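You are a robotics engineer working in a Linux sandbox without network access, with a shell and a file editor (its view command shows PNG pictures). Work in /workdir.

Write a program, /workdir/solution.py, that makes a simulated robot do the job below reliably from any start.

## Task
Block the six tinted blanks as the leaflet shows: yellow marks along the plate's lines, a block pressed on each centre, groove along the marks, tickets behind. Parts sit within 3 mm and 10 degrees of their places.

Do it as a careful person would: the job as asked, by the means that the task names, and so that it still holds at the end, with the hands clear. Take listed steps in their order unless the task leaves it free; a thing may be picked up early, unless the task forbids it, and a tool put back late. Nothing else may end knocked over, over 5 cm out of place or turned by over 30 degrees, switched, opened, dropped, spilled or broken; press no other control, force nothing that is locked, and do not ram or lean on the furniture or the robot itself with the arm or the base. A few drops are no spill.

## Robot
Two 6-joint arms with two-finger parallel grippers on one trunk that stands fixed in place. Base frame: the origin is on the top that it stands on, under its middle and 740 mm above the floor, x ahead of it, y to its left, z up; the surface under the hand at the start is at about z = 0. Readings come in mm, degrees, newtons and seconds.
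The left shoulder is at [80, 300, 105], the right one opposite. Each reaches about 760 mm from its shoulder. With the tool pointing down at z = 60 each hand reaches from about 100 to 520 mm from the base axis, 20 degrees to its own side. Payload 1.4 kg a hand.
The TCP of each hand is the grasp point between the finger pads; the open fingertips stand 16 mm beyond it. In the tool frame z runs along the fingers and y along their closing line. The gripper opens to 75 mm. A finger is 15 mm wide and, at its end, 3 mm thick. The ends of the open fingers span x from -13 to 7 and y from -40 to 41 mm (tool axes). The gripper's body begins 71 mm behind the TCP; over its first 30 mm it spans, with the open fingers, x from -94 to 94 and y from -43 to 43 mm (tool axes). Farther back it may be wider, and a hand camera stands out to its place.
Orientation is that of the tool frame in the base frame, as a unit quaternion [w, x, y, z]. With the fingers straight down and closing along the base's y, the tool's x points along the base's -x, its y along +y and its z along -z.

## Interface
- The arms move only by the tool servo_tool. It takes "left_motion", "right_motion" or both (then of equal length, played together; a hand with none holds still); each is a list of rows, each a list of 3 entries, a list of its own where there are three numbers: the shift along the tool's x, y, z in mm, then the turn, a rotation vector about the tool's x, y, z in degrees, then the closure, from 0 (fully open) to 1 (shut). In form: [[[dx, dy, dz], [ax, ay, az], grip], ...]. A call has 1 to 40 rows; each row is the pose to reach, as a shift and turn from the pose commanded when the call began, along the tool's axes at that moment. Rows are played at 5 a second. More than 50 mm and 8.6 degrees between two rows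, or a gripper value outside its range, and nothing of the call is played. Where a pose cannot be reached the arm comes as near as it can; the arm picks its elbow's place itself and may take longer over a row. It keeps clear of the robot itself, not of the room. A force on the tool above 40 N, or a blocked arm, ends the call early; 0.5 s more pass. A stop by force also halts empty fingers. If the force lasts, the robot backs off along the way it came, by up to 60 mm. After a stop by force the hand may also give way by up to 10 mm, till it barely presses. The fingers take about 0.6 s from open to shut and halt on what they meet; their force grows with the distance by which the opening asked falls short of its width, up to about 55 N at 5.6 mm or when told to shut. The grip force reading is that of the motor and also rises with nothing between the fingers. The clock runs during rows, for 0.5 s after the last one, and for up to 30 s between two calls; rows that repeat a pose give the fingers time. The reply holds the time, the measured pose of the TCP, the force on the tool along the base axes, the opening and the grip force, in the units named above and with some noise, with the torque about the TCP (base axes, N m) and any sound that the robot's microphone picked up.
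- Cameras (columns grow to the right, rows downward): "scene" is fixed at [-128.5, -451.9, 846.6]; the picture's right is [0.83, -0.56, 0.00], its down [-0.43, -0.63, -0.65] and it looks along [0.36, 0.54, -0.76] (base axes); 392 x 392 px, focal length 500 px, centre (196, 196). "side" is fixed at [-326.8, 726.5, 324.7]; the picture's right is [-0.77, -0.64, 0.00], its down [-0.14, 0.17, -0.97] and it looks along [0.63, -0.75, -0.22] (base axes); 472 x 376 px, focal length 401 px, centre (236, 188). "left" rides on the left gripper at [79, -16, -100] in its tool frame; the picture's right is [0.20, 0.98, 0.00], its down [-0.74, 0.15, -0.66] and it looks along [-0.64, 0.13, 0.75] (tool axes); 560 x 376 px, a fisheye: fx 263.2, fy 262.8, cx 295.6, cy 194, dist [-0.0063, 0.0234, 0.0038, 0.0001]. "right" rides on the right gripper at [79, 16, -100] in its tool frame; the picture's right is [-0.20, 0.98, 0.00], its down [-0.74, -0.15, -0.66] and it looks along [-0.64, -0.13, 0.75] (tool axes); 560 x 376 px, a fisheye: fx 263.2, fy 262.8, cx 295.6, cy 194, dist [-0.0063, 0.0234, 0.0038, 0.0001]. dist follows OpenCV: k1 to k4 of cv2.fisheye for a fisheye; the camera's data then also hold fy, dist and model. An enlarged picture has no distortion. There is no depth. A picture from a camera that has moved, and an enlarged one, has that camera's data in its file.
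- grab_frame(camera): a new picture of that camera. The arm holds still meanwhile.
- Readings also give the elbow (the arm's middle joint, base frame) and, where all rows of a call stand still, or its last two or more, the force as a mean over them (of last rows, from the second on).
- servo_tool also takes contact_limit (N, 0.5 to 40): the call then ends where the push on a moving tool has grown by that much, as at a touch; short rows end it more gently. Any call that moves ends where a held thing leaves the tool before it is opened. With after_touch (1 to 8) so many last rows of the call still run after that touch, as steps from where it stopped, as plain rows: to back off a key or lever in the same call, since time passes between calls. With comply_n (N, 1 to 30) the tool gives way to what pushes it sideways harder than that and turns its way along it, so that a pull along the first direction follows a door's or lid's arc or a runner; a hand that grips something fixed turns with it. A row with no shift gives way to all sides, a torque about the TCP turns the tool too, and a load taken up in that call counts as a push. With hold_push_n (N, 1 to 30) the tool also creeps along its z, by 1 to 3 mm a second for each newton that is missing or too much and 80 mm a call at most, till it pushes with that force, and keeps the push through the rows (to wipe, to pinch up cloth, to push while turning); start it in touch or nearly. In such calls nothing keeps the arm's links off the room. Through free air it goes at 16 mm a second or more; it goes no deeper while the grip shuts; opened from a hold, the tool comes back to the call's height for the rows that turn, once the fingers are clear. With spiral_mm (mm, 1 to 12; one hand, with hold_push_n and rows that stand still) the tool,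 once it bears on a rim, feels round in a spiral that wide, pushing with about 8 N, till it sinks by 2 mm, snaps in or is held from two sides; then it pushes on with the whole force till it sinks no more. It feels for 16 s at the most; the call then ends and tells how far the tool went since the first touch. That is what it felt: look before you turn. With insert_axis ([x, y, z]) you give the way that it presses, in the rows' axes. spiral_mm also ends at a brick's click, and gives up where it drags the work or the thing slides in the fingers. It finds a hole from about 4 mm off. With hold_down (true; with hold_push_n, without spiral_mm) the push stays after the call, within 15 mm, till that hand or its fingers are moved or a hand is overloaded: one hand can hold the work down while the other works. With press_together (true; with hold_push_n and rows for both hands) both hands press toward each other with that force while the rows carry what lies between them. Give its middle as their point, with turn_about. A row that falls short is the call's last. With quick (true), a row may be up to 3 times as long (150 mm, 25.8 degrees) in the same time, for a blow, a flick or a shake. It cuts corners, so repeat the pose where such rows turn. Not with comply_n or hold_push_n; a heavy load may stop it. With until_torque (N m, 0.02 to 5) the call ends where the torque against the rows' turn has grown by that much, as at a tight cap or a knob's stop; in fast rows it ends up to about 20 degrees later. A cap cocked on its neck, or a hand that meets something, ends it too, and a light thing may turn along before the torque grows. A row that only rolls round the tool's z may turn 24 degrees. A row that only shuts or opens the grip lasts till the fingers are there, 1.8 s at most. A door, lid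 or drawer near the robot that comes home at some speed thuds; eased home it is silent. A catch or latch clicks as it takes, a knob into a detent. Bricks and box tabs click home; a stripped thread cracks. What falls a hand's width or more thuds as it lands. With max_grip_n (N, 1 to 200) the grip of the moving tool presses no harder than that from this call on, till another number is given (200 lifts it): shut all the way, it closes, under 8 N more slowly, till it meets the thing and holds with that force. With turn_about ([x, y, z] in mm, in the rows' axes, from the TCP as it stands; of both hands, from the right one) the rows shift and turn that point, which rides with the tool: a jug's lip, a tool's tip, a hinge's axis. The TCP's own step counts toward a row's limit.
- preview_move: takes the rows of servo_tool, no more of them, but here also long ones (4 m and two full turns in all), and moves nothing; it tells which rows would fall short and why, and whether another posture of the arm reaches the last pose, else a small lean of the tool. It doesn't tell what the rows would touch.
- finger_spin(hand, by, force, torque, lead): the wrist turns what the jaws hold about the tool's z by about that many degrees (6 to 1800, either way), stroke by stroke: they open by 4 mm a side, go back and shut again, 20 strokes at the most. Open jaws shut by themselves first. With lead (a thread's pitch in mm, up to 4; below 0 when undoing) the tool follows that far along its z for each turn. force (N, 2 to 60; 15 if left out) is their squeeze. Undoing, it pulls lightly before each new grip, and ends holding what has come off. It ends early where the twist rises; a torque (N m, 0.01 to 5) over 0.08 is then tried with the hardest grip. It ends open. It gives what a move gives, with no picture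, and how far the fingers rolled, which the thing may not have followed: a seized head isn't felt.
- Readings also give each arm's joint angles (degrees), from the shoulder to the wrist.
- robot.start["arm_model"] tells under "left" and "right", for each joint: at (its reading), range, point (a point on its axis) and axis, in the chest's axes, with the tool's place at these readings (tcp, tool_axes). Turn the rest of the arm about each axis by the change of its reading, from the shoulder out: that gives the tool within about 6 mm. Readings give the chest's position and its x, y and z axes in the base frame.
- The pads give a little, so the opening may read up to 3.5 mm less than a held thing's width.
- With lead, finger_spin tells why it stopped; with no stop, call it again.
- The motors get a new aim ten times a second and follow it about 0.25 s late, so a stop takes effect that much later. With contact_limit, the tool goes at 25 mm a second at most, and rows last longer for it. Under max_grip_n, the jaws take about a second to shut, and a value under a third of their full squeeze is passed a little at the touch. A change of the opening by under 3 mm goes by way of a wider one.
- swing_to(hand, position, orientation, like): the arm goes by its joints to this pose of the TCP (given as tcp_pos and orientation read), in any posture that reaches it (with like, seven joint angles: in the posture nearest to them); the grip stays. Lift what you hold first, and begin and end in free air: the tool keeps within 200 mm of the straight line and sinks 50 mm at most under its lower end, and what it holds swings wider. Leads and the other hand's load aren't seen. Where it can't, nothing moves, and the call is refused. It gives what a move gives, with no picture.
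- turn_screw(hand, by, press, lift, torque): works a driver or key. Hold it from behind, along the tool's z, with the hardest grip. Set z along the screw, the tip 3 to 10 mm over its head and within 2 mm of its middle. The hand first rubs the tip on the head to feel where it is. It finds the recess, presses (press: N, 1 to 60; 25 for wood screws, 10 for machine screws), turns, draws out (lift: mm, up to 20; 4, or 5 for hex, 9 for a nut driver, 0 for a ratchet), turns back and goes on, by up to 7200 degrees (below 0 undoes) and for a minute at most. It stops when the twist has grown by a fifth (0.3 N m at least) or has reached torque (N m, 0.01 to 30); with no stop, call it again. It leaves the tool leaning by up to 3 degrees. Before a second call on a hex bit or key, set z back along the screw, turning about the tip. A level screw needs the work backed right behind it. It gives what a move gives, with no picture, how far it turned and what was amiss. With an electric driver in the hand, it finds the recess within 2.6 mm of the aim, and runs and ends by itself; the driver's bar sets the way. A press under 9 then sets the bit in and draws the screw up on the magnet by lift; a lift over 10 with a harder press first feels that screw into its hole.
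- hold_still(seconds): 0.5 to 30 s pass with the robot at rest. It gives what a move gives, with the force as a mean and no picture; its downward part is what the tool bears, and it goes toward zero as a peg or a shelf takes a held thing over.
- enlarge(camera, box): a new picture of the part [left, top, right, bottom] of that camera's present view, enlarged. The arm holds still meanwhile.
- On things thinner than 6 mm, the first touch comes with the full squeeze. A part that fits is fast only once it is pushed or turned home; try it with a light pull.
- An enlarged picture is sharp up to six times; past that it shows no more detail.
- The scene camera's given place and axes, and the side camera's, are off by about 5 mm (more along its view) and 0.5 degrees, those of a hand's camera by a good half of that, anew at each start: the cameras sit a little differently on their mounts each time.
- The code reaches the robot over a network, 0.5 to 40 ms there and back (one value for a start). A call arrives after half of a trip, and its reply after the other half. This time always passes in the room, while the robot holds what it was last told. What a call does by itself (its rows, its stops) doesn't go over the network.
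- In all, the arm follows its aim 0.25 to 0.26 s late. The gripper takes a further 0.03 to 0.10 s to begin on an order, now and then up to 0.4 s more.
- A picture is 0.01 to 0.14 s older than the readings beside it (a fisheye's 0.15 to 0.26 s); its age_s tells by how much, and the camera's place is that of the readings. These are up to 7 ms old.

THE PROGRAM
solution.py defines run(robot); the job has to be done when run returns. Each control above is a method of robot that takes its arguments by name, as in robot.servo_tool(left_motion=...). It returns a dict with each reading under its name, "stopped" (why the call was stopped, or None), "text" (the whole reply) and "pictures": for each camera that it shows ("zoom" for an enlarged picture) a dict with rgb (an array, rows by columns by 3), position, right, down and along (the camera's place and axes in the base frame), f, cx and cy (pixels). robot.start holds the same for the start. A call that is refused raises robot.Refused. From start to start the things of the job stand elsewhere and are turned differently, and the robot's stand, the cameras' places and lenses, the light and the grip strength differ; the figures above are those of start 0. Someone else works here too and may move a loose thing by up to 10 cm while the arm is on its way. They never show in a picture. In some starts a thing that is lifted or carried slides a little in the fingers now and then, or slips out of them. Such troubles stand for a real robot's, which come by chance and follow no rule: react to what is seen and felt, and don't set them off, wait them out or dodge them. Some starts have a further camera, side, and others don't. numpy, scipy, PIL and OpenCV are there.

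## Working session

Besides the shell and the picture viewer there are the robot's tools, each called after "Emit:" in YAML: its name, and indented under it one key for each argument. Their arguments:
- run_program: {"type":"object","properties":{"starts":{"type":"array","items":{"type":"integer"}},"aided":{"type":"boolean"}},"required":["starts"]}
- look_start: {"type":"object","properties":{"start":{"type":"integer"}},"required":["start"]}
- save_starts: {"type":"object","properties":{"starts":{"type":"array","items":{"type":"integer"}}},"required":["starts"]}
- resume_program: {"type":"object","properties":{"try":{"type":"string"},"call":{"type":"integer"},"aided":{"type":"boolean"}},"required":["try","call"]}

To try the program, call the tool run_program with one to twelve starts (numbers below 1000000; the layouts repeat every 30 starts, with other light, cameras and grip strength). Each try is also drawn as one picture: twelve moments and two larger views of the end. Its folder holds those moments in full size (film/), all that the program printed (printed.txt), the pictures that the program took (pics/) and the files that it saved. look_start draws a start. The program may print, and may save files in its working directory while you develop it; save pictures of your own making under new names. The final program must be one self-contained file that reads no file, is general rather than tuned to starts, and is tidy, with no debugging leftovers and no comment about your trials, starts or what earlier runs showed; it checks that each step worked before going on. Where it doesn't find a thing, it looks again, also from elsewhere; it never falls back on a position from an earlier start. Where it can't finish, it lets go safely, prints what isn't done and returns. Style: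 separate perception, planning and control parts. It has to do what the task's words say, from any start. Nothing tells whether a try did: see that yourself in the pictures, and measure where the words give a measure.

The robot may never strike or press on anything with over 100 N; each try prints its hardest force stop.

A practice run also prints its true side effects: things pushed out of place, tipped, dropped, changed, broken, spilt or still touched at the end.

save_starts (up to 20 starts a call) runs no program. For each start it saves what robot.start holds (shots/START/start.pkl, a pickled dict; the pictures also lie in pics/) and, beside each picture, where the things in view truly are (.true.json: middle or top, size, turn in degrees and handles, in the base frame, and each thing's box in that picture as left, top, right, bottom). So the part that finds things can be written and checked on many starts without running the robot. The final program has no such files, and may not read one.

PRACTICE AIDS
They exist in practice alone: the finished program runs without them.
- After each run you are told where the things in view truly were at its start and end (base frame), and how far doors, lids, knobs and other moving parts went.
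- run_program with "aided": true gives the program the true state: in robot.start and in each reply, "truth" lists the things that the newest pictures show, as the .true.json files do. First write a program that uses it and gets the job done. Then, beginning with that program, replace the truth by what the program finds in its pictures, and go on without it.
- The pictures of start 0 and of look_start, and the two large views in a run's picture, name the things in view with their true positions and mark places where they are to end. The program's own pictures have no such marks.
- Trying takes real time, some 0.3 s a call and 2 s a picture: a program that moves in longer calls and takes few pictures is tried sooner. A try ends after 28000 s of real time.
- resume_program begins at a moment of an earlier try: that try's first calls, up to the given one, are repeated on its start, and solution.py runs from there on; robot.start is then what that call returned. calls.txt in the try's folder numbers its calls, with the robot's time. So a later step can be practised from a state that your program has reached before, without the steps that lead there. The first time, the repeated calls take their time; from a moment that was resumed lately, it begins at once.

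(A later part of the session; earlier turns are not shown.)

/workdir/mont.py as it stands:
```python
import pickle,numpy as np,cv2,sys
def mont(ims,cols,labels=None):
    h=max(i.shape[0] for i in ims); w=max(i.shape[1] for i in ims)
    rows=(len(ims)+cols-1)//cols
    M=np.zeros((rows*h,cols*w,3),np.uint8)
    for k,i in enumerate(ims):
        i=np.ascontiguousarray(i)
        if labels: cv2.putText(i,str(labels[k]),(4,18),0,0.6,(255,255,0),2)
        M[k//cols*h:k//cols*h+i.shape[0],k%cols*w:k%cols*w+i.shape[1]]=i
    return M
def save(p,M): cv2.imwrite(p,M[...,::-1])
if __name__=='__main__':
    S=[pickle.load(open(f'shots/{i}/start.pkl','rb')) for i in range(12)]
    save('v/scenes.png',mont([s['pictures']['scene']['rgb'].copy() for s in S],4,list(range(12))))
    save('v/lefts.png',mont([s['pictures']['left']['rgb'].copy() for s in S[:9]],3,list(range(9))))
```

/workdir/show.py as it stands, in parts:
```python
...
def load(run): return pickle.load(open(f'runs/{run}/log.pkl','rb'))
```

```bash
mkdir -p /workdir/src; cd /workdir; cat > src/10_geometry.py <<'E'
"""Block six tinted lens blanks on the blocking plate, as the leaflet shows.

The arms' readings are off by millimetres and degrees, so every grasp and every placing is
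steered by the hand camera: edge models of the plate, the boards, the parts and the fingers are
traced in each picture. Lengths are in mm, angles in degrees, poses are 4 x 4 matrices.
"""
import itertools
from dataclasses import dataclass, field

import cv2
import numpy as np
from scipy import ndimage
from scipy.optimize import linear_sum_assignment
from scipy.spatial import ConvexHull
from scipy.spatial.transform import Rotation


# ======================================================================================
# Geometry
# ======================================================================================

X, Y, Z = np.eye(3)


def shift(x=0.0, y=0.0, z=0.0):
    pose = np.eye(4)
    pose[:3, 3] = x, y, z
    return pose


def twist(vector):
    """The pose with the shift vector[:3] and the rotation vector vector[3:]."""
    pose = shift(*vector[:3])
    pose[:3, :3] = cv2.Rodrigues(np.radians(np.asarray(vector[3:6], float)))[0]
    return pose


def untwist(pose):
    return np.r_[pose[:3, 3], Rotation.from_matrix(pose[:3, :3]).as_rotvec(degrees=True)]


def turn(axis, degrees):
    return twist(np.r_[0, 0, 0, axis * degrees])


def flat(x, y, yaw, z=0.0):
    return shift(x, y, z) @ turn(Z, yaw)


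def inverse(pose):
    return np.linalg.inv(pose)


def carry(pose, points):
    return np.asarray(points, float) @ pose[:3, :3].T + pose[:3, 3]


def unit(vectors):
    vectors = np.asarray(vectors, float)
    return vectors / np.maximum(np.linalg.norm(vectors, axis=-1, keepdims=True), 1e-9)


def wrap(degrees, period=360.0):
    return (degrees + period / 2) % period - period / 2


def yaw_of(pose):
    return np.degrees(np.arctan2(pose[1, 0], pose[0, 0]))


def tilt_of(pose):
    return np.degrees(np.arccos(np.clip(pose[2, 2], -1, 1)))


def distance(a, b):
    """How far apart two poses are, seen from above."""
    return float(np.linalg.norm(a[:2, 3] - b[:2, 3]))


class Solid:
    """A convex body, kept as its corners and its bounding planes."""

    def __init__(self, corners, planes=None):
        self.corners = np.asarray(corners, float)
        if planes is None:
            planes = np.unique(ConvexHull(self.corners).equations.round(6), axis=0)
        self.planes = planes

    @classmethod
    def box(cls, xs, ys, zs):
        return cls(list(itertools.product(xs, ys, zs)))

    @classmethod
    def drum(cls, x, y, radii, zs, sides=16):
        """An upright cylinder; radii is one number or the two half axes of an oval."""
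        angles = np.arange(sides) * 2 * np.pi / sides
        ring = np.c_[np.cos(angles), np.sin(angles)] * radii + [x, y]
        return cls([(*point, z) for point in ring for z in zs])

    def at(self, pose):
        return Solid(carry(pose, self.corners), self.planes @ inverse(pose))

    def clearance(self, points):
        """A lower bound of each point's distance from the body; negative inside."""
        return (points @ self.planes[:, :3].T + self.planes[:, 3]).max(axis=-1)

    def hides(self, eye, points, margin):
        """Whether the body, grown by the margin, lies between the eye and each point."""
        start = self.planes[:, :3] @ eye + self.planes[:, 3] - margin
        slope = (points - eye) @ self.planes[:, :3].T
        slope = np.where(np.abs(slope) < 1e-9, 1e-9, slope)
        crossing = -start / slope
        enters = np.where(slope < 0, crossing, 0.0).max(axis=-1)
        leaves = np.where(slope > 0, crossing, 1.0).min(axis=-1)
        return enters < np.minimum(leaves, 1.0)


class Kinematics:
    """Forward and inverse kinematics of one arm, for many postures at a time."""

    JOINTS = [0, 1, 3, 4, 5, 6]
    ELBOW, WRIST_PITCH, ROLL = 2, 3, 5

    def __init__(self, start, side):
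        model = start["arm_model"][side]
        chest = np.eye(4)
        chest[:3, :3] = np.array(start["chest axes"]).T
        chest[:3, 3] = start["chest position"]
        self.rest = np.array(model["at"])[self.JOINTS]
        self.limits = np.array(model["range"])[self.JOINTS]
        self.points = carry(chest, model["point"])[self.JOINTS]
        self.axes = unit(np.array(model["axis"])[self.JOINTS] @ chest[:3, :3].T)
        tool = shift(*model["tcp"])
        tool[:3, :3] = Rotation.from_matrix(np.array(model["tool_axes"]).T).as_matrix()
        self.tool = chest @ tool
        self.base = self.points[0]

    def _links(self, joints):
        """The motion of each link away from the rest posture."""
        angles = np.radians(joints - self.rest)
        motion, links = np.eye(4), []
        for k, (point, axis) in enumerate(zip(self.points, self.axes)):
            cross = np.cross(np.eye(3), axis)
            angle = angles[..., k, None, None]
            spin = np.eye(3) + np.sin(angle) * cross + (1 - np.cos(angle)) * (cross @ cross)
            step = np.zeros(spin.shape[:-2] + (4, 4))
            step[..., :3, :3], step[..., :3, 3], step[..., 3, 3] = spin, point - spin @ point, 1
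            motion = motion @ step
            links.append(motion)
        return links

    def forward(self, joints):
        return self._links(np.asarray(joints, float))[-1] @ self.tool

    def azimuth(self, point):
        offset = np.asarray(point)[..., :2] - self.base[:2]
        return np.degrees(np.arctan2(offset[..., 1], offset[..., 0]))

    def _seed(self, poses):
        heading = self.azimuth(poses[:, :3, 3] - 150 * poses[:, :3, 2])
        facing = np.degrees(np.arctan2(-poses[:, 0, 1], poses[:, 1, 1]))
        joints = np.tile(self.rest, (len(poses), 1))
        joints[:, 0] = heading * np.sign(self.axes[0, 2])
        joints[:, self.ROLL] = wrap(facing - heading) * np.sign(self.axes[self.ROLL, 2])
        return joints

    def solve(self, poses, seed=None):
        """Joint angles for a stack of poses, and how far each stays from the joints' ends.

        That margin is negative for a pose out of reach.
        """
        poses = np.reshape(poses, (-1, 4, 4))
        joints = self._seed(poses) if seed is None else np.tile(seed, (len(poses), 1))
        lever = 200.0
        for _ in range(25):
            links = self._links(joints)
            tool = links[-1] @ self.tool
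            spin = Rotation.from_matrix(poses[:, :3, :3] @ tool[:, :3, :3].transpose(0, 2, 1))
            error = np.c_[poses[:, :3, 3] - tool[:, :3, 3], lever * spin.as_rotvec()]
            miss = np.linalg.norm(error, axis=1)
            if miss.max() < 0.01:
                break
            columns = []
            for link, point, axis in zip(links, self.points, self.axes):
                direction = link[:, :3, :3] @ axis
                pivot = link[:, :3, :3] @ point + link[:, :3, 3]
                columns.append(np.c_[np.cross(direction, tool[:, :3, 3] - pivot), lever * direction])
            rates = np.stack(columns, axis=1)
            normal = rates @ rates.transpose(0, 2, 1) + 4.0 * np.eye(6)
            step = np.degrees(np.linalg.solve(normal, rates @ error[..., None])[..., 0])
            joints = joints + step * np.minimum(1, 25 / (np.abs(step).max(axis=1) + 1e-9))[:, None]
            joints[:, self.ELBOW] = np.clip(joints[:, self.ELBOW], *self.limits[self.ELBOW])
        joints[:, self.ROLL] = wrap(joints[:, self.ROLL])
        room = np.minimum(joints - self.limits[:, 0], self.limits[:, 1] - joints)
        room[:, self.ELBOW] /= 4
        return joints, np.where(miss < 0.3, room.min(axis=1), -miss)
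E
cat > src/20_edges.py <<'E'


# ======================================================================================
# Models: the edges that a camera can trace on each thing, and the room that it fills
# ======================================================================================

LIGHT, YELLOW, RED, BLUE = range(4)      # picture channels
HIGHER, LOWER, EITHER = 1, -1, 0         # the channel inside an edge, against outside


class Edges:
    """Sample points along edges, as a table with one row for each point.

    tangent runs along the edge and inward points to the thing's side of it. With a width, the
    edge is a stripe. With faces, the normals on its two sides, it counts only as a silhouette.
    """

    COLUMNS = ("point", "tangent", "inward", "faces", "channel", "sign", "width")

    def __init__(self, **columns):
        self.__dict__.update(columns)

    @classmethod
    def sample(cls, points, tangent, inward, sign, channel=LIGHT, width=0.0, faces=(0, 0)):
        count = len(points)
        rows = lambda value: np.broadcast_to(value, (count, 3)).astype(float)
        return cls(point=rows(points), tangent=unit(rows(tangent)), inward=unit(rows(inward)),
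                   faces=np.stack([rows(face) for face in faces], axis=1),
                   channel=np.full(count, channel), sign=np.full(count, sign),
                   width=np.full(count, float(width)))

    @classmethod
    def line(cls, a, b, spacing, inward, sign, **looks):
        a, b = np.array(a, float), np.array(b, float)
        count = max(1, round(np.linalg.norm(b - a) / spacing))
        share = (np.arange(count)[:, None] + 0.5) / count
        return cls.sample(a + share * (b - a), b - a, inward, sign, **looks)

    @classmethod
    def stripe(cls, a, b, spacing, width, sign=LOWER, **looks):
        across = np.cross(np.subtract(b, a), Z)
        return cls.line(a, b, spacing, across, sign, width=width, **looks)

    @classmethod
    def rectangle(cls, xs, ys, z, spacing, sign, **looks):
        corners = [np.array([xs[i], ys[j], z], float) for i, j in ((0, 0), (1, 0), (1, 1), (0, 1))]
        return cls.join(cls.line(a, b, spacing, np.cross(Z, b - a), sign, **looks)
                        for a, b in zip(corners, corners[1:] + corners[:1]))

    @classmethod
    def rim(cls, centre, radii, count, sign, end=None, **looks):
        """A level circle or oval. With end (Z or -Z) it is that end of a drum, in silhouette."""
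        angles = (np.arange(count) + 0.5) * 2 * np.pi / count
        radii = np.r_[np.broadcast_to(radii, 2), 0]
        spokes = np.c_[np.cos(angles), np.sin(angles), np.zeros(count)]
        tangent = np.cross(Z, spokes) * radii
        outward = unit(np.cross(tangent, Z))
        if end is None:
            return cls.sample(spokes * radii + centre, tangent, -outward, sign, **looks)
        return cls.sample(spokes * radii + centre, tangent, -outward - end, sign,
                          faces=(outward, end), **looks)

    @classmethod
    def join(cls, tables):
        tables = list(tables)
        return cls(**{name: np.concatenate([getattr(table, name) for table in tables])
                      for name in cls.COLUMNS})

    def __len__(self):
        return len(self.point)

    def __getitem__(self, rows):
        return Edges(**{name: getattr(self, name)[rows] for name in self.COLUMNS})

    def at(self, pose):
        spin = pose[:3, :3].T
        return Edges(point=carry(pose, self.point), tangent=self.tangent @ spin,
                     inward=self.inward @ spin, faces=self.faces @ spin,
                     channel=self.channel, sign=self.sign, width=self.width)

    def facing(self, eye):
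        """Which rows can show from there, by the faces on their two sides."""
        toward = np.einsum("nkj,nj->nk", self.faces, eye - self.point)
        return toward.prod(axis=1) <= 0
E
cat > src/30_trace.py <<'E'


# ======================================================================================
# Perception
# ======================================================================================

class Picture:
    """A picture with its lens. Points are given in the camera's own frame."""

    def __init__(self, data):
        self.rgb = np.asarray(data["rgb"], np.float32)
        self.height, self.width = self.rgb.shape[:2]
        self.focal = np.array([data["f"], data.get("fy", data["f"])], float)
        self.centre = np.array([data["cx"], data["cy"]], float) - 0.5
        self.fisheye = np.array(data["dist"]) if data.get("model") == "fisheye" else None
        self.pose = shift(*data["position"])
        axes = np.array([data["right"], data["down"], data["along"]], float).T
        self.pose[:3, :3] = Rotation.from_matrix(axes).as_matrix()
        self.balanced = self.rgb / self._white()
        red, green, blue = np.moveaxis(self.balanced, -1, 0)
        self.channels = [(red + green + blue) / 3, np.minimum(red, green) - blue,
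                         red - np.maximum(green, blue), blue - red]

    def _white(self):
        """The colour that the pale surfaces have in this picture."""
        pixels = self.rgb[::4, ::4].reshape(-1, 3) + 1
        darkest = pixels.min(axis=1)
        pale = pixels[darkest >= np.percentile(darkest, 75)]
        return np.median(pale, axis=0).astype(np.float32)

    def project(self, points):
        if self.fisheye is None:
            plane = points[..., :2] / np.maximum(points[..., 2:], 1e-3)
        else:
            off_axis = np.maximum(np.linalg.norm(points[..., :2], axis=-1), 1e-9)
            angle = np.arctan2(off_axis, points[..., 2])
            bent = angle * np.polyval([*self.fisheye[::-1], 1], angle ** 2)
            plane = points[..., :2] * (bent / off_axis)[..., None]
        return plane * self.focal + self.centre

    def shows(self, points, border=4):
        pixels = self.project(points)
        inside = (pixels > border) & (pixels < [self.width - 1 - border, self.height - 1 - border])
        return inside.all(axis=-1) & (points[..., 2] > 0.5 * np.linalg.norm(points, axis=-1))

    @staticmethod
    def read(image, pixels):
        pixels = pixels.astype(np.float32)
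        return cv2.remap(image, pixels[..., 0], pixels[..., 1], cv2.INTER_LINEAR,
                         borderMode=cv2.BORDER_REPLICATE)


@dataclass
class Fit:
    state: np.ndarray
    covariance: np.ndarray
    found: np.ndarray        # for each edge point, whether the picture shows it there

    @property
    def share(self):
        return float(self.found.mean()) if len(self.found) else 0.0


class Tracer:
    """Fits a state so that the edges which it predicts lie on the edges of a picture.

    place(state) gives the edges in the camera's frame. The state has a Gaussian prior.
    """

    STEP = 0.5               # pixels between the samples across an edge
    FAINT, CLEAR = 0.025, 0.09

    def __init__(self, picture, place, mean, covariance):
        self.picture, self.place = picture, place
        self.mean, self.covariance = np.asarray(mean, float), covariance
        self.root = np.linalg.cholesky(covariance + 1e-9 * np.eye(len(mean)))
        self.noise = max(0.5, picture.focal[0] / 700)
        self.random = np.random.default_rng(0)

    def fit(self):
        guess = np.zeros(len(self.mean))
        for scale in (1.0, 0.4):
            guess, spread = self._search(guess, scale)
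            if spread < 8:
                break
        for reach in (5, 3.5, 2.5):
            guess, information, found = self._refine(guess, reach * self.noise)
        covariance = self.root @ np.linalg.inv(information) @ self.root.T
        return Fit(self.mean + self.root @ guess, covariance, found)

    def _linearise(self, guess):
        """The edges in the picture, and how fast each moves across itself with the state."""
        project, state = self.picture.project, self.mean + self.root @ guess
        edges = self.place(state)
        pixels = project(edges.point)
        along = unit(project(edges.point + 0.1 * edges.tangent) - pixels)
        across = along @ [[0, 1], [-1, 0]]
        scale = 10 * ((project(edges.point - 0.1 * edges.inward) - pixels) * across).sum(axis=1)
        across *= np.where(scale < 0, -1, 1)[:, None]
        rates = [((project(self.place(state + 0.01 * column).point) - pixels) * across).sum(axis=1)
                 for column in self.root.T]
        return edges, pixels, along, across, np.abs(scale), 100 * np.array(rates).T

    def _responses(self, edges, pixels, along, across, scale, reach):
        """How much the picture looks like each edge, at offsets of up to reach across it."""
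        count, spare = int(reach / self.STEP) + 2, 28
        offsets = np.arange(-count - spare, count + spare + 1) * self.STEP
        profiles = np.zeros((len(edges), len(offsets)), np.float32)
        for channel in np.unique(edges.channel):
            rows = edges.channel == channel
            line = pixels[rows, None] + across[rows, None] * offsets[:, None]
            for aside in (-2, -1, 0, 1, 2):
                profiles[rows] += self.picture.read(self.picture.channels[channel],
                                                    line + aside * along[rows, None]) / 5
        fall = -7 * ndimage.gaussian_filter1d(profiles, 1.8, axis=1, order=1)
        fall *= np.where(edges.sign == LOWER, -1, 1)[:, None]
        fall[edges.sign == EITHER] = np.abs(fall[edges.sign == EITHER])
        half = np.where(edges.width > 0, np.clip(np.round(edges.width * scale), 3, 20), 0)
        columns = np.arange(spare, spare + 2 * count + 1)
        outer = np.take_along_axis(fall, columns + half.astype(int)[:, None], axis=1)
        inner = -np.take_along_axis(fall, columns - half.astype(int)[:, None], axis=1)
        stripe = 0.6 * np.minimum(outer, inner) + 0.2 * (outer + inner)
        return np.where(edges.width[:, None] > 0, stripe, outer), offsets[columns]

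    def _search(self, guess, scale):
        """A cross-entropy search of the prior, from blurred to sharp, for the best match."""
        *seen, rates = self._linearise(guess)
        rates = rates * scale
        spread = np.linalg.norm(rates, axis=1)
        typical = float(np.median(spread))
        if typical < self.noise:
            return guess, typical
        response, offsets = self._responses(*seen, min(90, 3.5 * np.percentile(spread, 80) + 3))
        peaks = (response >= ndimage.maximum_filter1d(response, 5, axis=1)) * np.clip(
            (response - self.FAINT) / (self.CLEAR - self.FAINT), 0, 1).astype(np.float32)
        basis = np.linalg.svd(rates, full_matrices=False)[2][:12].T
        some = np.linspace(0, len(rates) - 1, min(len(rates), 300)).astype(int)
        moves, peaks = (rates[some] @ basis / self.STEP).astype(np.float32), peaks[some]
        blurred = {}

        def merit(samples, blur):
            level = max(0, int(round(2 * np.log2(max(blur / self.noise, 1)))))
            if level not in blurred:
                sigma = self.noise * 2 ** (level / 2) / self.STEP
                near = np.minimum(ndimage.gaussian_filter1d(peaks, sigma, axis=1) * 2.5 * sigma, 1)
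                blurred[level] = np.pad(near - near.mean(axis=1, keepdims=True), ((0, 0), (1, 1)))
            table = blurred[level]
            columns = (samples.astype(np.float32) @ moves.T + (table.shape[1] / 2)).astype(int)
            match = table[np.arange(len(table)), np.clip(columns, 0, table.shape[1] - 1)].sum(axis=1)
            return match - 0.4 * ((guess + scale * samples @ basis.T) ** 2).sum(axis=1)

        results = [np.zeros(basis.shape[1])]
        for sharpness in (0.5, 0.3, 0.2) if typical > 3 * self.noise else (0.4,):
            centre, shape = results[0], 1.5 * np.eye(basis.shape[1])
            for _ in range(14):
                samples = self.random.multivariate_normal(centre, shape, 1200, method="cholesky")
                blur = np.sqrt(np.median(((moves @ shape) * moves).sum(axis=1))) * self.STEP
                best = samples[np.argsort(merit(samples, sharpness * blur))[-50:]]
                centre, shape = best.mean(axis=0), 0.15 * shape + 0.9 * np.cov(best.T)
                if blur < self.noise:
                    break
            results.append(centre)
        results = np.array(results)
        return guess + scale * basis @ results[merit(results, 1.4 * self.noise).argmax()], typical

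    def _refine(self, guess, reach):
        """One robust least-squares step onto the nearest edges."""
        *seen, rates = self._linearise(guess)
        response, offsets = self._responses(*seen, reach)
        rows = np.arange(len(response))
        best = 1 + (response * np.exp(-0.5 * (offsets / reach) ** 2))[:, 1:-1].argmax(axis=1)
        for _ in range(2):
            uphill = np.sign(response[rows, best + 1] - response[rows, best - 1]).astype(int)
            better = response[rows, best + uphill] > response[rows, best]
            best = np.clip(best + uphill * better, 1, len(offsets) - 2)
        before, peak, after = (response[rows, best + k] for k in (-1, 0, 1))
        bend = np.minimum(before - 2 * peak + after, -1e-9)
        gap = offsets[best] + self.STEP * np.clip(0.5 * (before - after) / bend, -1, 1)
        trust = np.clip((peak - self.FAINT) / (self.CLEAR - self.FAINT), 0, 1)
        trust *= (peak >= before) & (peak >= after)
        step = np.zeros_like(guess)
        for _ in range(6):
            miss = (gap - rates @ step) / max(self.noise, reach / 4)
            weighted = rates.T * trust / (1 + miss ** 2) ** 2 / (2 * self.noise) ** 2
            information = weighted @ rates + np.eye(len(guess))
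            step = np.linalg.solve(information, weighted @ gap - guess)
        found = (trust > 0.1) & (np.abs(gap - rates @ step) < 1.6 * self.noise)
        return guess + step, information, found
E
cat > dev.py <<'E'
import glob,pickle,json,types,sys
def source(): return ''.join(open(f).read() for f in sorted(glob.glob('/workdir/src/*.py')))
open('/workdir/_sol.py','w').write(source())
import importlib; sys.dont_write_bytecode=True
from _sol import *
from mont import mont,save
np.set_printoptions(precision=2,suppress=True,linewidth=200)
def start(i): return pickle.load(open(f'/workdir/shots/{i}/start.pkl','rb'))
def truth(i): return json.load(open(f'/workdir/shots/{i}/pics/000_scene.true.json'))['things']
def draw(pic,edges,found=None,s=1,im=None):
    if im is None: im=cv2.resize((255*np.clip(pic.rgb/255,0,1)**.8).astype(np.uint8),None,fx=s,fy=s,interpolation=cv2.INTER_CUBIC)
    for k,p in enumerate(pic.project(edges.point)):
        if np.isfinite(p).all() and abs(p).max()<3000: cv2.circle(im,tuple(int(round(v)) for v in ((p+.5)*s-.5)*16),15,(0,255,255) if found is None or found[k] else (255,0,255),-1,cv2.LINE_AA,4)
    return im
def readpose(r,h):
    q=r[h+'_orientation'];T=shift(*r[h+'_tcp_pos']);T[:3,:3]=Rotation.from_quat([*q[1:],q[0]]).as_matrix();return T
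E
cat > g3.py <<'E'
from dev import *
from scipy.optimize import least_squares
G=dict(xf=7,ya=1.,yb=6.3,zb=-12,yc=22,xd=-4.,yd=-1.7,xe=-36,ye=.3,yg=1.5,zt=16)
def fingers(g,w,side):
    out=[]
    for s in (1,-1):
        A=np.array([g['xf'],s*(w+g['ya']),16]);B=np.array([g['xf'],s*(w+g['yb']),g['zb']]);C=np.array([g['xf'],s*(w+g['yc']),-48])
        D=np.array([g['xd'],s*(w+g['yd']),16]);E=np.array([g['xe'],s*(w+g['ye']),-22]);F=np.array([g['xf'],s*(w+g['yd']),16]);H=np.array([g['xf'],s*(w+g['yg']),-48])
        def ln(a,b,t0,t1,n,inw):
            t=np.linspace(t0,t1,n)[:,None];return Edges.sample(a+t*(b-a),b-a,inw,LOWER)
        out+=[ln(A,B,.1,.9,12,-s*Y),ln(B,C,.08,.8,14,-s*Y)]
        near=(s*side<0)
        if w>30 or (not near and w>5): out+=[ln(D,E,.08,.9,20,X+s*Y)]
        if w>30 and not near: out+=[ln(D*[1,1,0]+Z*g['zt'],F*[1,1,0]+Z*g['zt'],.2,.7,5,-Z)]
        if near and 5<w<10: out+=[ln(F,H,.1,.8,14,s*Y)]
    return Edges.join(out)
def mount(side):
    T=shift(79,-16*side,-100);T[:3,:3]=Rotation.from_matrix(np.array([[.2028*side,.9792,0],[-.7386,.153*side,-.6566],[-.643,.133*side,.7543]]).T).as_matrix();return T
L=pickle.load(open('runs/007_start2/log.pkl','rb'))
grp=[[(Picture(L[i]['pic']),L[i]['read'][h+'_grip_width']/2) for i in range(k,8,2)] for k,h in enumerate(('left','right'))];sides=[1,-1]
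for i in range(30):
    S=start(i)
    for h,s in (('left',1),('right',-1)): grp.append([(Picture(S['pictures'][h]),37.5)]);sides.append(s)
cam=lambda s,x:inverse(shift(*x[:3])@mount(s)@twist(np.r_[0,0,0,x[3:]]))
cov=np.diag(np.r_[3.5,3.5,3.5,.3,.3,.3]**2);g=dict(G);keys=list(G)
Xs=[]
for gr,s in zip(grp,sides):
    e=fingers(g,37.5,s);f=Tracer(gr[0][0],lambda x:e.at(cam(s,x)),np.zeros(6),cov).fit();Xs.append(f.state)
Xs=np.array(Xs);print(Xs[:2],Xs[2::2].mean(0),Xs[3::2].mean(0),Xs[2:].std(0))
for reach in (8,5,3,2,2):
    M=[]
    for k,(gr,s) in enumerate(zip(grp,sides)):
        for pic,w in gr:
            e=fingers(g,w,s);t=Tracer(pic,lambda x:e.at(cam(s,x)),Xs[k],cov);*seen,rates=t._linearise(np.zeros(6));R,off=t._responses(*seen,reach)
            j=1+R[:,1:-1].argmax(1);i=np.arange(len(j));a,b,c=R[i,j-1],R[i,j],R[i,j+1];gap=off[j]+.5*np.clip(.5*(a-c)/np.minimum(a-2*b+c,-1e-9),-1,1)
            ok=(b>.1)&(b>=a)&(b>=c)&pic.shows(seen[0].point);M.append((k,s,pic,w,(seen[1]+seen[3]*gap[:,None])[ok],seen[3][ok],ok))
    def f(v):
        gg=dict(zip(keys,v));x=v[len(keys):].reshape(-1,6);cache={}
        r=[]
        for k,s,pic,w,m,n,ok in M:
            if (w,s) not in cache: cache[w,s]=fingers(gg,w,s).point
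            r.append(((pic.project(carry(cam(s,x[k]),cache[w,s][ok]))-m)*n).sum(1)/(reach/5)*(2 if k<2 else 1))
        return np.concatenate(r+[(x/np.sqrt(np.diag(cov))).ravel()*.7,[(v[keys.index('zb')]+12)*.01]])
    import scipy.sparse as sp
    rows=np.concatenate([np.full(len(m[4]),m[0]) for m in M]+[np.repeat(np.arange(len(grp)),6),[0]]);Sp=np.zeros((len(rows),len(keys)+6*len(grp)));Sp[:,:len(keys)]=1
    for d in range(6): Sp[np.arange(len(rows)),len(keys)+6*rows+d]=1
    r=least_squares(f,np.r_[[g[k] for k in keys],Xs.ravel()],loss='soft_l1',jac_sparsity=sp.csr_matrix(Sp),max_nfev=25,x_scale='jac')
    g=dict(zip(keys,r.x));Xs=r.x[len(keys):].reshape(-1,6);print({k:round(float(v),2) for k,v in g.items()},np.median(abs(r.fun))*reach/5)
print(Xs[:2],Xs[2::2].mean(0),Xs[3::2].mean(0),Xs[2:].std(0))
save('v/a.png',mont([draw(p,fingers(g,w,sides[k]).at(cam(sides[k],Xs[k]))) for k,(p,w) in ((0,grp[0][0]),(0,grp[0][2]),(1,grp[1][1]))],3))
E
time python3 g3.py
```

```text
[[-5.28 -3.06  4.95 -0.21 -0.09  0.09]
 [-2.64 -0.19  2.49 -0.27  0.    0.01]] [-1.5   0.46  3.2  -0.16  0.01  0.05] [-1.61  0.02  4.04 -0.18  0.01 -0.02] [2.86 1.6  2.77 0.06 0.05 0.09]
{'xf': 7.71, 'ya': 1.7, 'yb': 6.98, 'zb': -13.55, 'yc': 21.4, 'xd': -1.57, 'yd': -0.77, 'xe': -36.66, 'ye': 1.03, 'yg': 2.55, 'zt': 12.85} 0.15677389134104014
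{'xf': 7.6, 'ya': 1.89, 'yb': 7.11, 'zb': -12.89, 'yc': 21.8, 'xd': -2.0, 'yd': -0.63, 'xe': -37.28, 'ye': 1.09, 'yg': 2.54, 'zt': 13.63} 0.13292242999483175
{'xf': 7.49, 'ya': 2.03, 'yb': 7.18, 'zb': -12.77, 'yc': 21.9, 'xd': -1.96, 'yd': -0.61, 'xe': -37.16, 'ye': 1.15, 'yg': 2.62, 'zt': 13.47} 0.10439064256099076
{'xf': 7.21, 'ya': 2.18, 'yb': 7.33, 'zb': -12.44, 'yc': 22.28, 'xd': -2.1, 'yd': -0.59, 'xe': -37.64, 'ye': 1.28, 'yg': 2.63, 'zt': 13.48} 0.09530988015461746
{'xf': 7.11, 'ya': 2.35, 'yb': 7.48, 'zb': -12.35, 'yc': 22.47, 'xd': -2.18, 'yd': -0.55, 'xe': -37.77, 'ye': 1.34, 'yg': 2.73, 'zt': 13.6} 0.09070918311811317
[[-3.85 -3.17  1.4   0.23 -0.21  0.19]
 [-1.29  0.96 -1.    0.07 -0.3   0.13]] [ 0.42  0.06 -0.74  0.09 -0.01  0.05] [ 0.42  0.19  0.6  -0.06  0.11 -0.1 ] [2.98 1.56 3.37 0.28 0.23 0.29]
real	0m44.805s
user	0m46.620s
sys	0m1.229s
```

View /workdir/v/a.png

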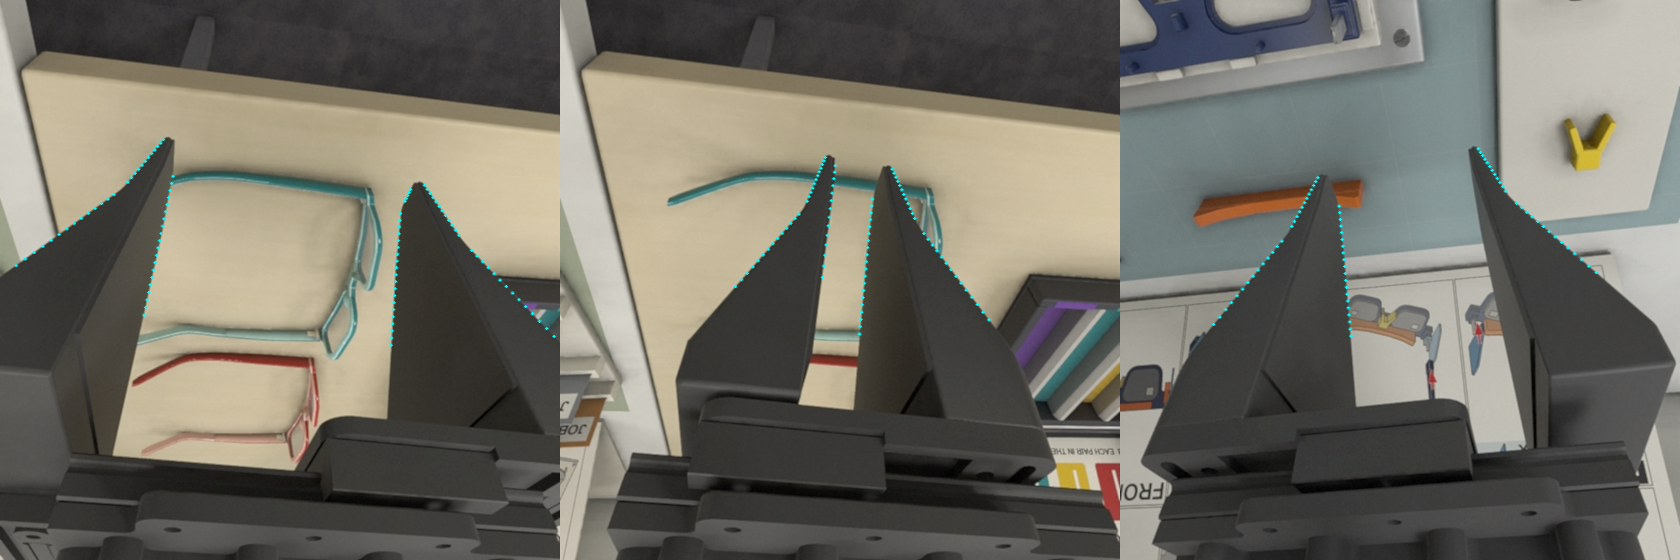

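```bash
cd /workdir && ls && cat src/10_geometry.py
```

```text
_sol.py
ba.py
ba2.pkl
ba2.py
ba3.pkl
ba3.py
cam.py
camlib.py
dev.py
find1.py
g1.py
g2.py
g3.py
h1.py
h2.py
j1.py
kin.py
kinlib.py
mont.py
pics
plates.pkl
reach.py
runs
shots
show.py
solution.py
src
start0
t1.py
tab.py
v
xlib.py
"""Block six tinted lens blanks on the blocking plate, as the leaflet shows.

The arms' readings are off by millimetres and degrees, so every grasp and every placing is
steered by the hand camera: edge models of the plate, the boards, the parts and the fingers are
traced in each picture. Lengths are in mm, angles in degrees, poses are 4 x 4 matrices.
"""
import itertools
from dataclasses import dataclass, field

import cv2
import numpy as np
from scipy import ndimage
from scipy.optimize import linear_sum_assignment
from scipy.spatial import ConvexHull
from scipy.spatial.transform import Rotation


# ======================================================================================
# Geometry
# ======================================================================================

X, Y, Z = np.eye(3)


def shift(x=0.0, y=0.0, z=0.0):
    pose = np.eye(4)
    pose[:3, 3] = x, y, z
    return pose


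def twist(vector):
    """The pose with the shift vector[:3] and the rotation vector vector[3:]."""
    pose = shift(*vector[:3])
    pose[:3, :3] = cv2.Rodrigues(np.radians(np.asarray(vector[3:6], float)))[0]
    return pose


def untwist(pose):
    return np.r_[pose[:3, 3], Rotation.from_matrix(pose[:3, :3]).as_rotvec(degrees=True)]


def turn(axis, degrees):
    return twist(np.r_[0, 0, 0, axis * degrees])


def flat(x, y, yaw, z=0.0):
    return shift(x, y, z) @ turn(Z, yaw)


def inverse(pose):
    return np.linalg.inv(pose)


def carry(pose, points):
    return np.asarray(points, float) @ pose[:3, :3].T + pose[:3, 3]


def unit(vectors):
    vectors = np.asarray(vectors, float)
    return vectors / np.maximum(np.linalg.norm(vectors, axis=-1, keepdims=True), 1e-9)


def wrap(degrees, period=360.0):
    return (degrees + period / 2) % period - period / 2


def yaw_of(pose):
    return np.degrees(np.arctan2(pose[1, 0], pose[0, 0]))


def tilt_of(pose):
    return np.degrees(np.arccos(np.clip(pose[2, 2], -1, 1)))


def distance(a, b):
    """How far apart two poses are, seen from above."""
    return float(np.linalg.norm(a[:2, 3] - b[:2, 3]))


class Solid:
    """A convex body, kept as its corners and its bounding planes."""

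    def __init__(self, corners, planes=None):
        self.corners = np.asarray(corners, float)
        if planes is None:
            planes = np.unique(ConvexHull(self.corners).equations.round(6), axis=0)
        self.planes = planes

    @classmethod
    def box(cls, xs, ys, zs):
        return cls(list(itertools.product(xs, ys, zs)))

    @classmethod
    def drum(cls, x, y, radii, zs, sides=16):
        """An upright cylinder; radii is one number or the two half axes of an oval."""
        angles = np.arange(sides) * 2 * np.pi / sides
        ring = np.c_[np.cos(angles), np.sin(angles)] * radii + [x, y]
        return cls([(*point, z) for point in ring for z in zs])

    def at(self, pose):
        return Solid(carry(pose, self.corners), self.planes @ inverse(pose))

    def clearance(self, points):
        """A lower bound of each point's distance from the body; negative inside."""
        return (points @ self.planes[:, :3].T + self.planes[:, 3]).max(axis=-1)

    def hides(self, eye, points, margin):
        """Whether the body, grown by the margin, lies between the eye and each point."""
        start = self.planes[:, :3] @ eye + self.planes[:, 3] - margin
        slope = (points - eye) @ self.planes[:, :3].T
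        slope = np.where(np.abs(slope) < 1e-9, 1e-9, slope)
        crossing = -start / slope
        enters = np.where(slope < 0, crossing, 0.0).max(axis=-1)
        leaves = np.where(slope > 0, crossing, 1.0).min(axis=-1)
        return enters < np.minimum(leaves, 1.0)


class Kinematics:
    """Forward and inverse kinematics of one arm, for many postures at a time."""

    JOINTS = [0, 1, 3, 4, 5, 6]
    ELBOW, WRIST_PITCH, ROLL = 2, 3, 5

    def __init__(self, start, side):
        model = start["arm_model"][side]
        chest = np.eye(4)
        chest[:3, :3] = np.array(start["chest axes"]).T
        chest[:3, 3] = start["chest position"]
        self.rest = np.array(model["at"])[self.JOINTS]
        self.limits = np.array(model["range"])[self.JOINTS]
        self.points = carry(chest, model["point"])[self.JOINTS]
        self.axes = unit(np.array(model["axis"])[self.JOINTS] @ chest[:3, :3].T)
        tool = shift(*model["tcp"])
        tool[:3, :3] = Rotation.from_matrix(np.array(model["tool_axes"]).T).as_matrix()
        self.tool = chest @ tool
        self.base = self.points[0]

    def _links(self, joints):
        """The motion of each link away from the rest posture."""
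        angles = np.radians(joints - self.rest)
        motion, links = np.eye(4), []
        for k, (point, axis) in enumerate(zip(self.points, self.axes)):
            cross = np.cross(np.eye(3), axis)
            angle = angles[..., k, None, None]
            spin = np.eye(3) + np.sin(angle) * cross + (1 - np.cos(angle)) * (cross @ cross)
            step = np.zeros(spin.shape[:-2] + (4, 4))
            step[..., :3, :3], step[..., :3, 3], step[..., 3, 3] = spin, point - spin @ point, 1
            motion = motion @ step
            links.append(motion)
        return links

    def forward(self, joints):
        return self._links(np.asarray(joints, float))[-1] @ self.tool

    def azimuth(self, point):
        offset = np.asarray(point)[..., :2] - self.base[:2]
        return np.degrees(np.arctan2(offset[..., 1], offset[..., 0]))

    def _seed(self, poses):
        heading = self.azimuth(poses[:, :3, 3] - 150 * poses[:, :3, 2])
        facing = np.degrees(np.arctan2(-poses[:, 0, 1], poses[:, 1, 1]))
        joints = np.tile(self.rest, (len(poses), 1))
        joints[:, 0] = heading * np.sign(self.axes[0, 2])
        joints[:, self.ROLL] = wrap(facing - heading) * np.sign(self.axes[self.ROLL, 2])
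        return joints

    def solve(self, poses, seed=None):
        """Joint angles for a stack of poses, and how far each stays from the joints' ends.

        That margin is negative for a pose out of reach.
        """
        poses = np.reshape(poses, (-1, 4, 4))
        joints = self._seed(poses) if seed is None else np.tile(seed, (len(poses), 1))
        lever = 200.0
        for _ in range(25):
            links = self._links(joints)
            tool = links[-1] @ self.tool
            spin = Rotation.from_matrix(poses[:, :3, :3] @ tool[:, :3, :3].transpose(0, 2, 1))
            error = np.c_[poses[:, :3, 3] - tool[:, :3, 3], lever * spin.as_rotvec()]
            miss = np.linalg.norm(error, axis=1)
            if miss.max() < 0.01:
                break
            columns = []
            for link, point, axis in zip(links, self.points, self.axes):
                direction = link[:, :3, :3] @ axis
                pivot = link[:, :3, :3] @ point + link[:, :3, 3]
                columns.append(np.c_[np.cross(direction, tool[:, :3, 3] - pivot), lever * direction])
            rates = np.stack(columns, axis=1)
            normal = rates @ rates.transpose(0, 2, 1) + 4.0 * np.eye(6)
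            step = np.degrees(np.linalg.solve(normal, rates @ error[..., None])[..., 0])
            joints = joints + step * np.minimum(1, 25 / (np.abs(step).max(axis=1) + 1e-9))[:, None]
            joints[:, self.ELBOW] = np.clip(joints[:, self.ELBOW], *self.limits[self.ELBOW])
        joints[:, self.ROLL] = wrap(joints[:, self.ROLL])
        room = np.minimum(joints - self.limits[:, 0], self.limits[:, 1] - joints)
        room[:, self.ELBOW] /= 4
        return joints, np.where(miss < 0.3, room.min(axis=1), -miss)
```

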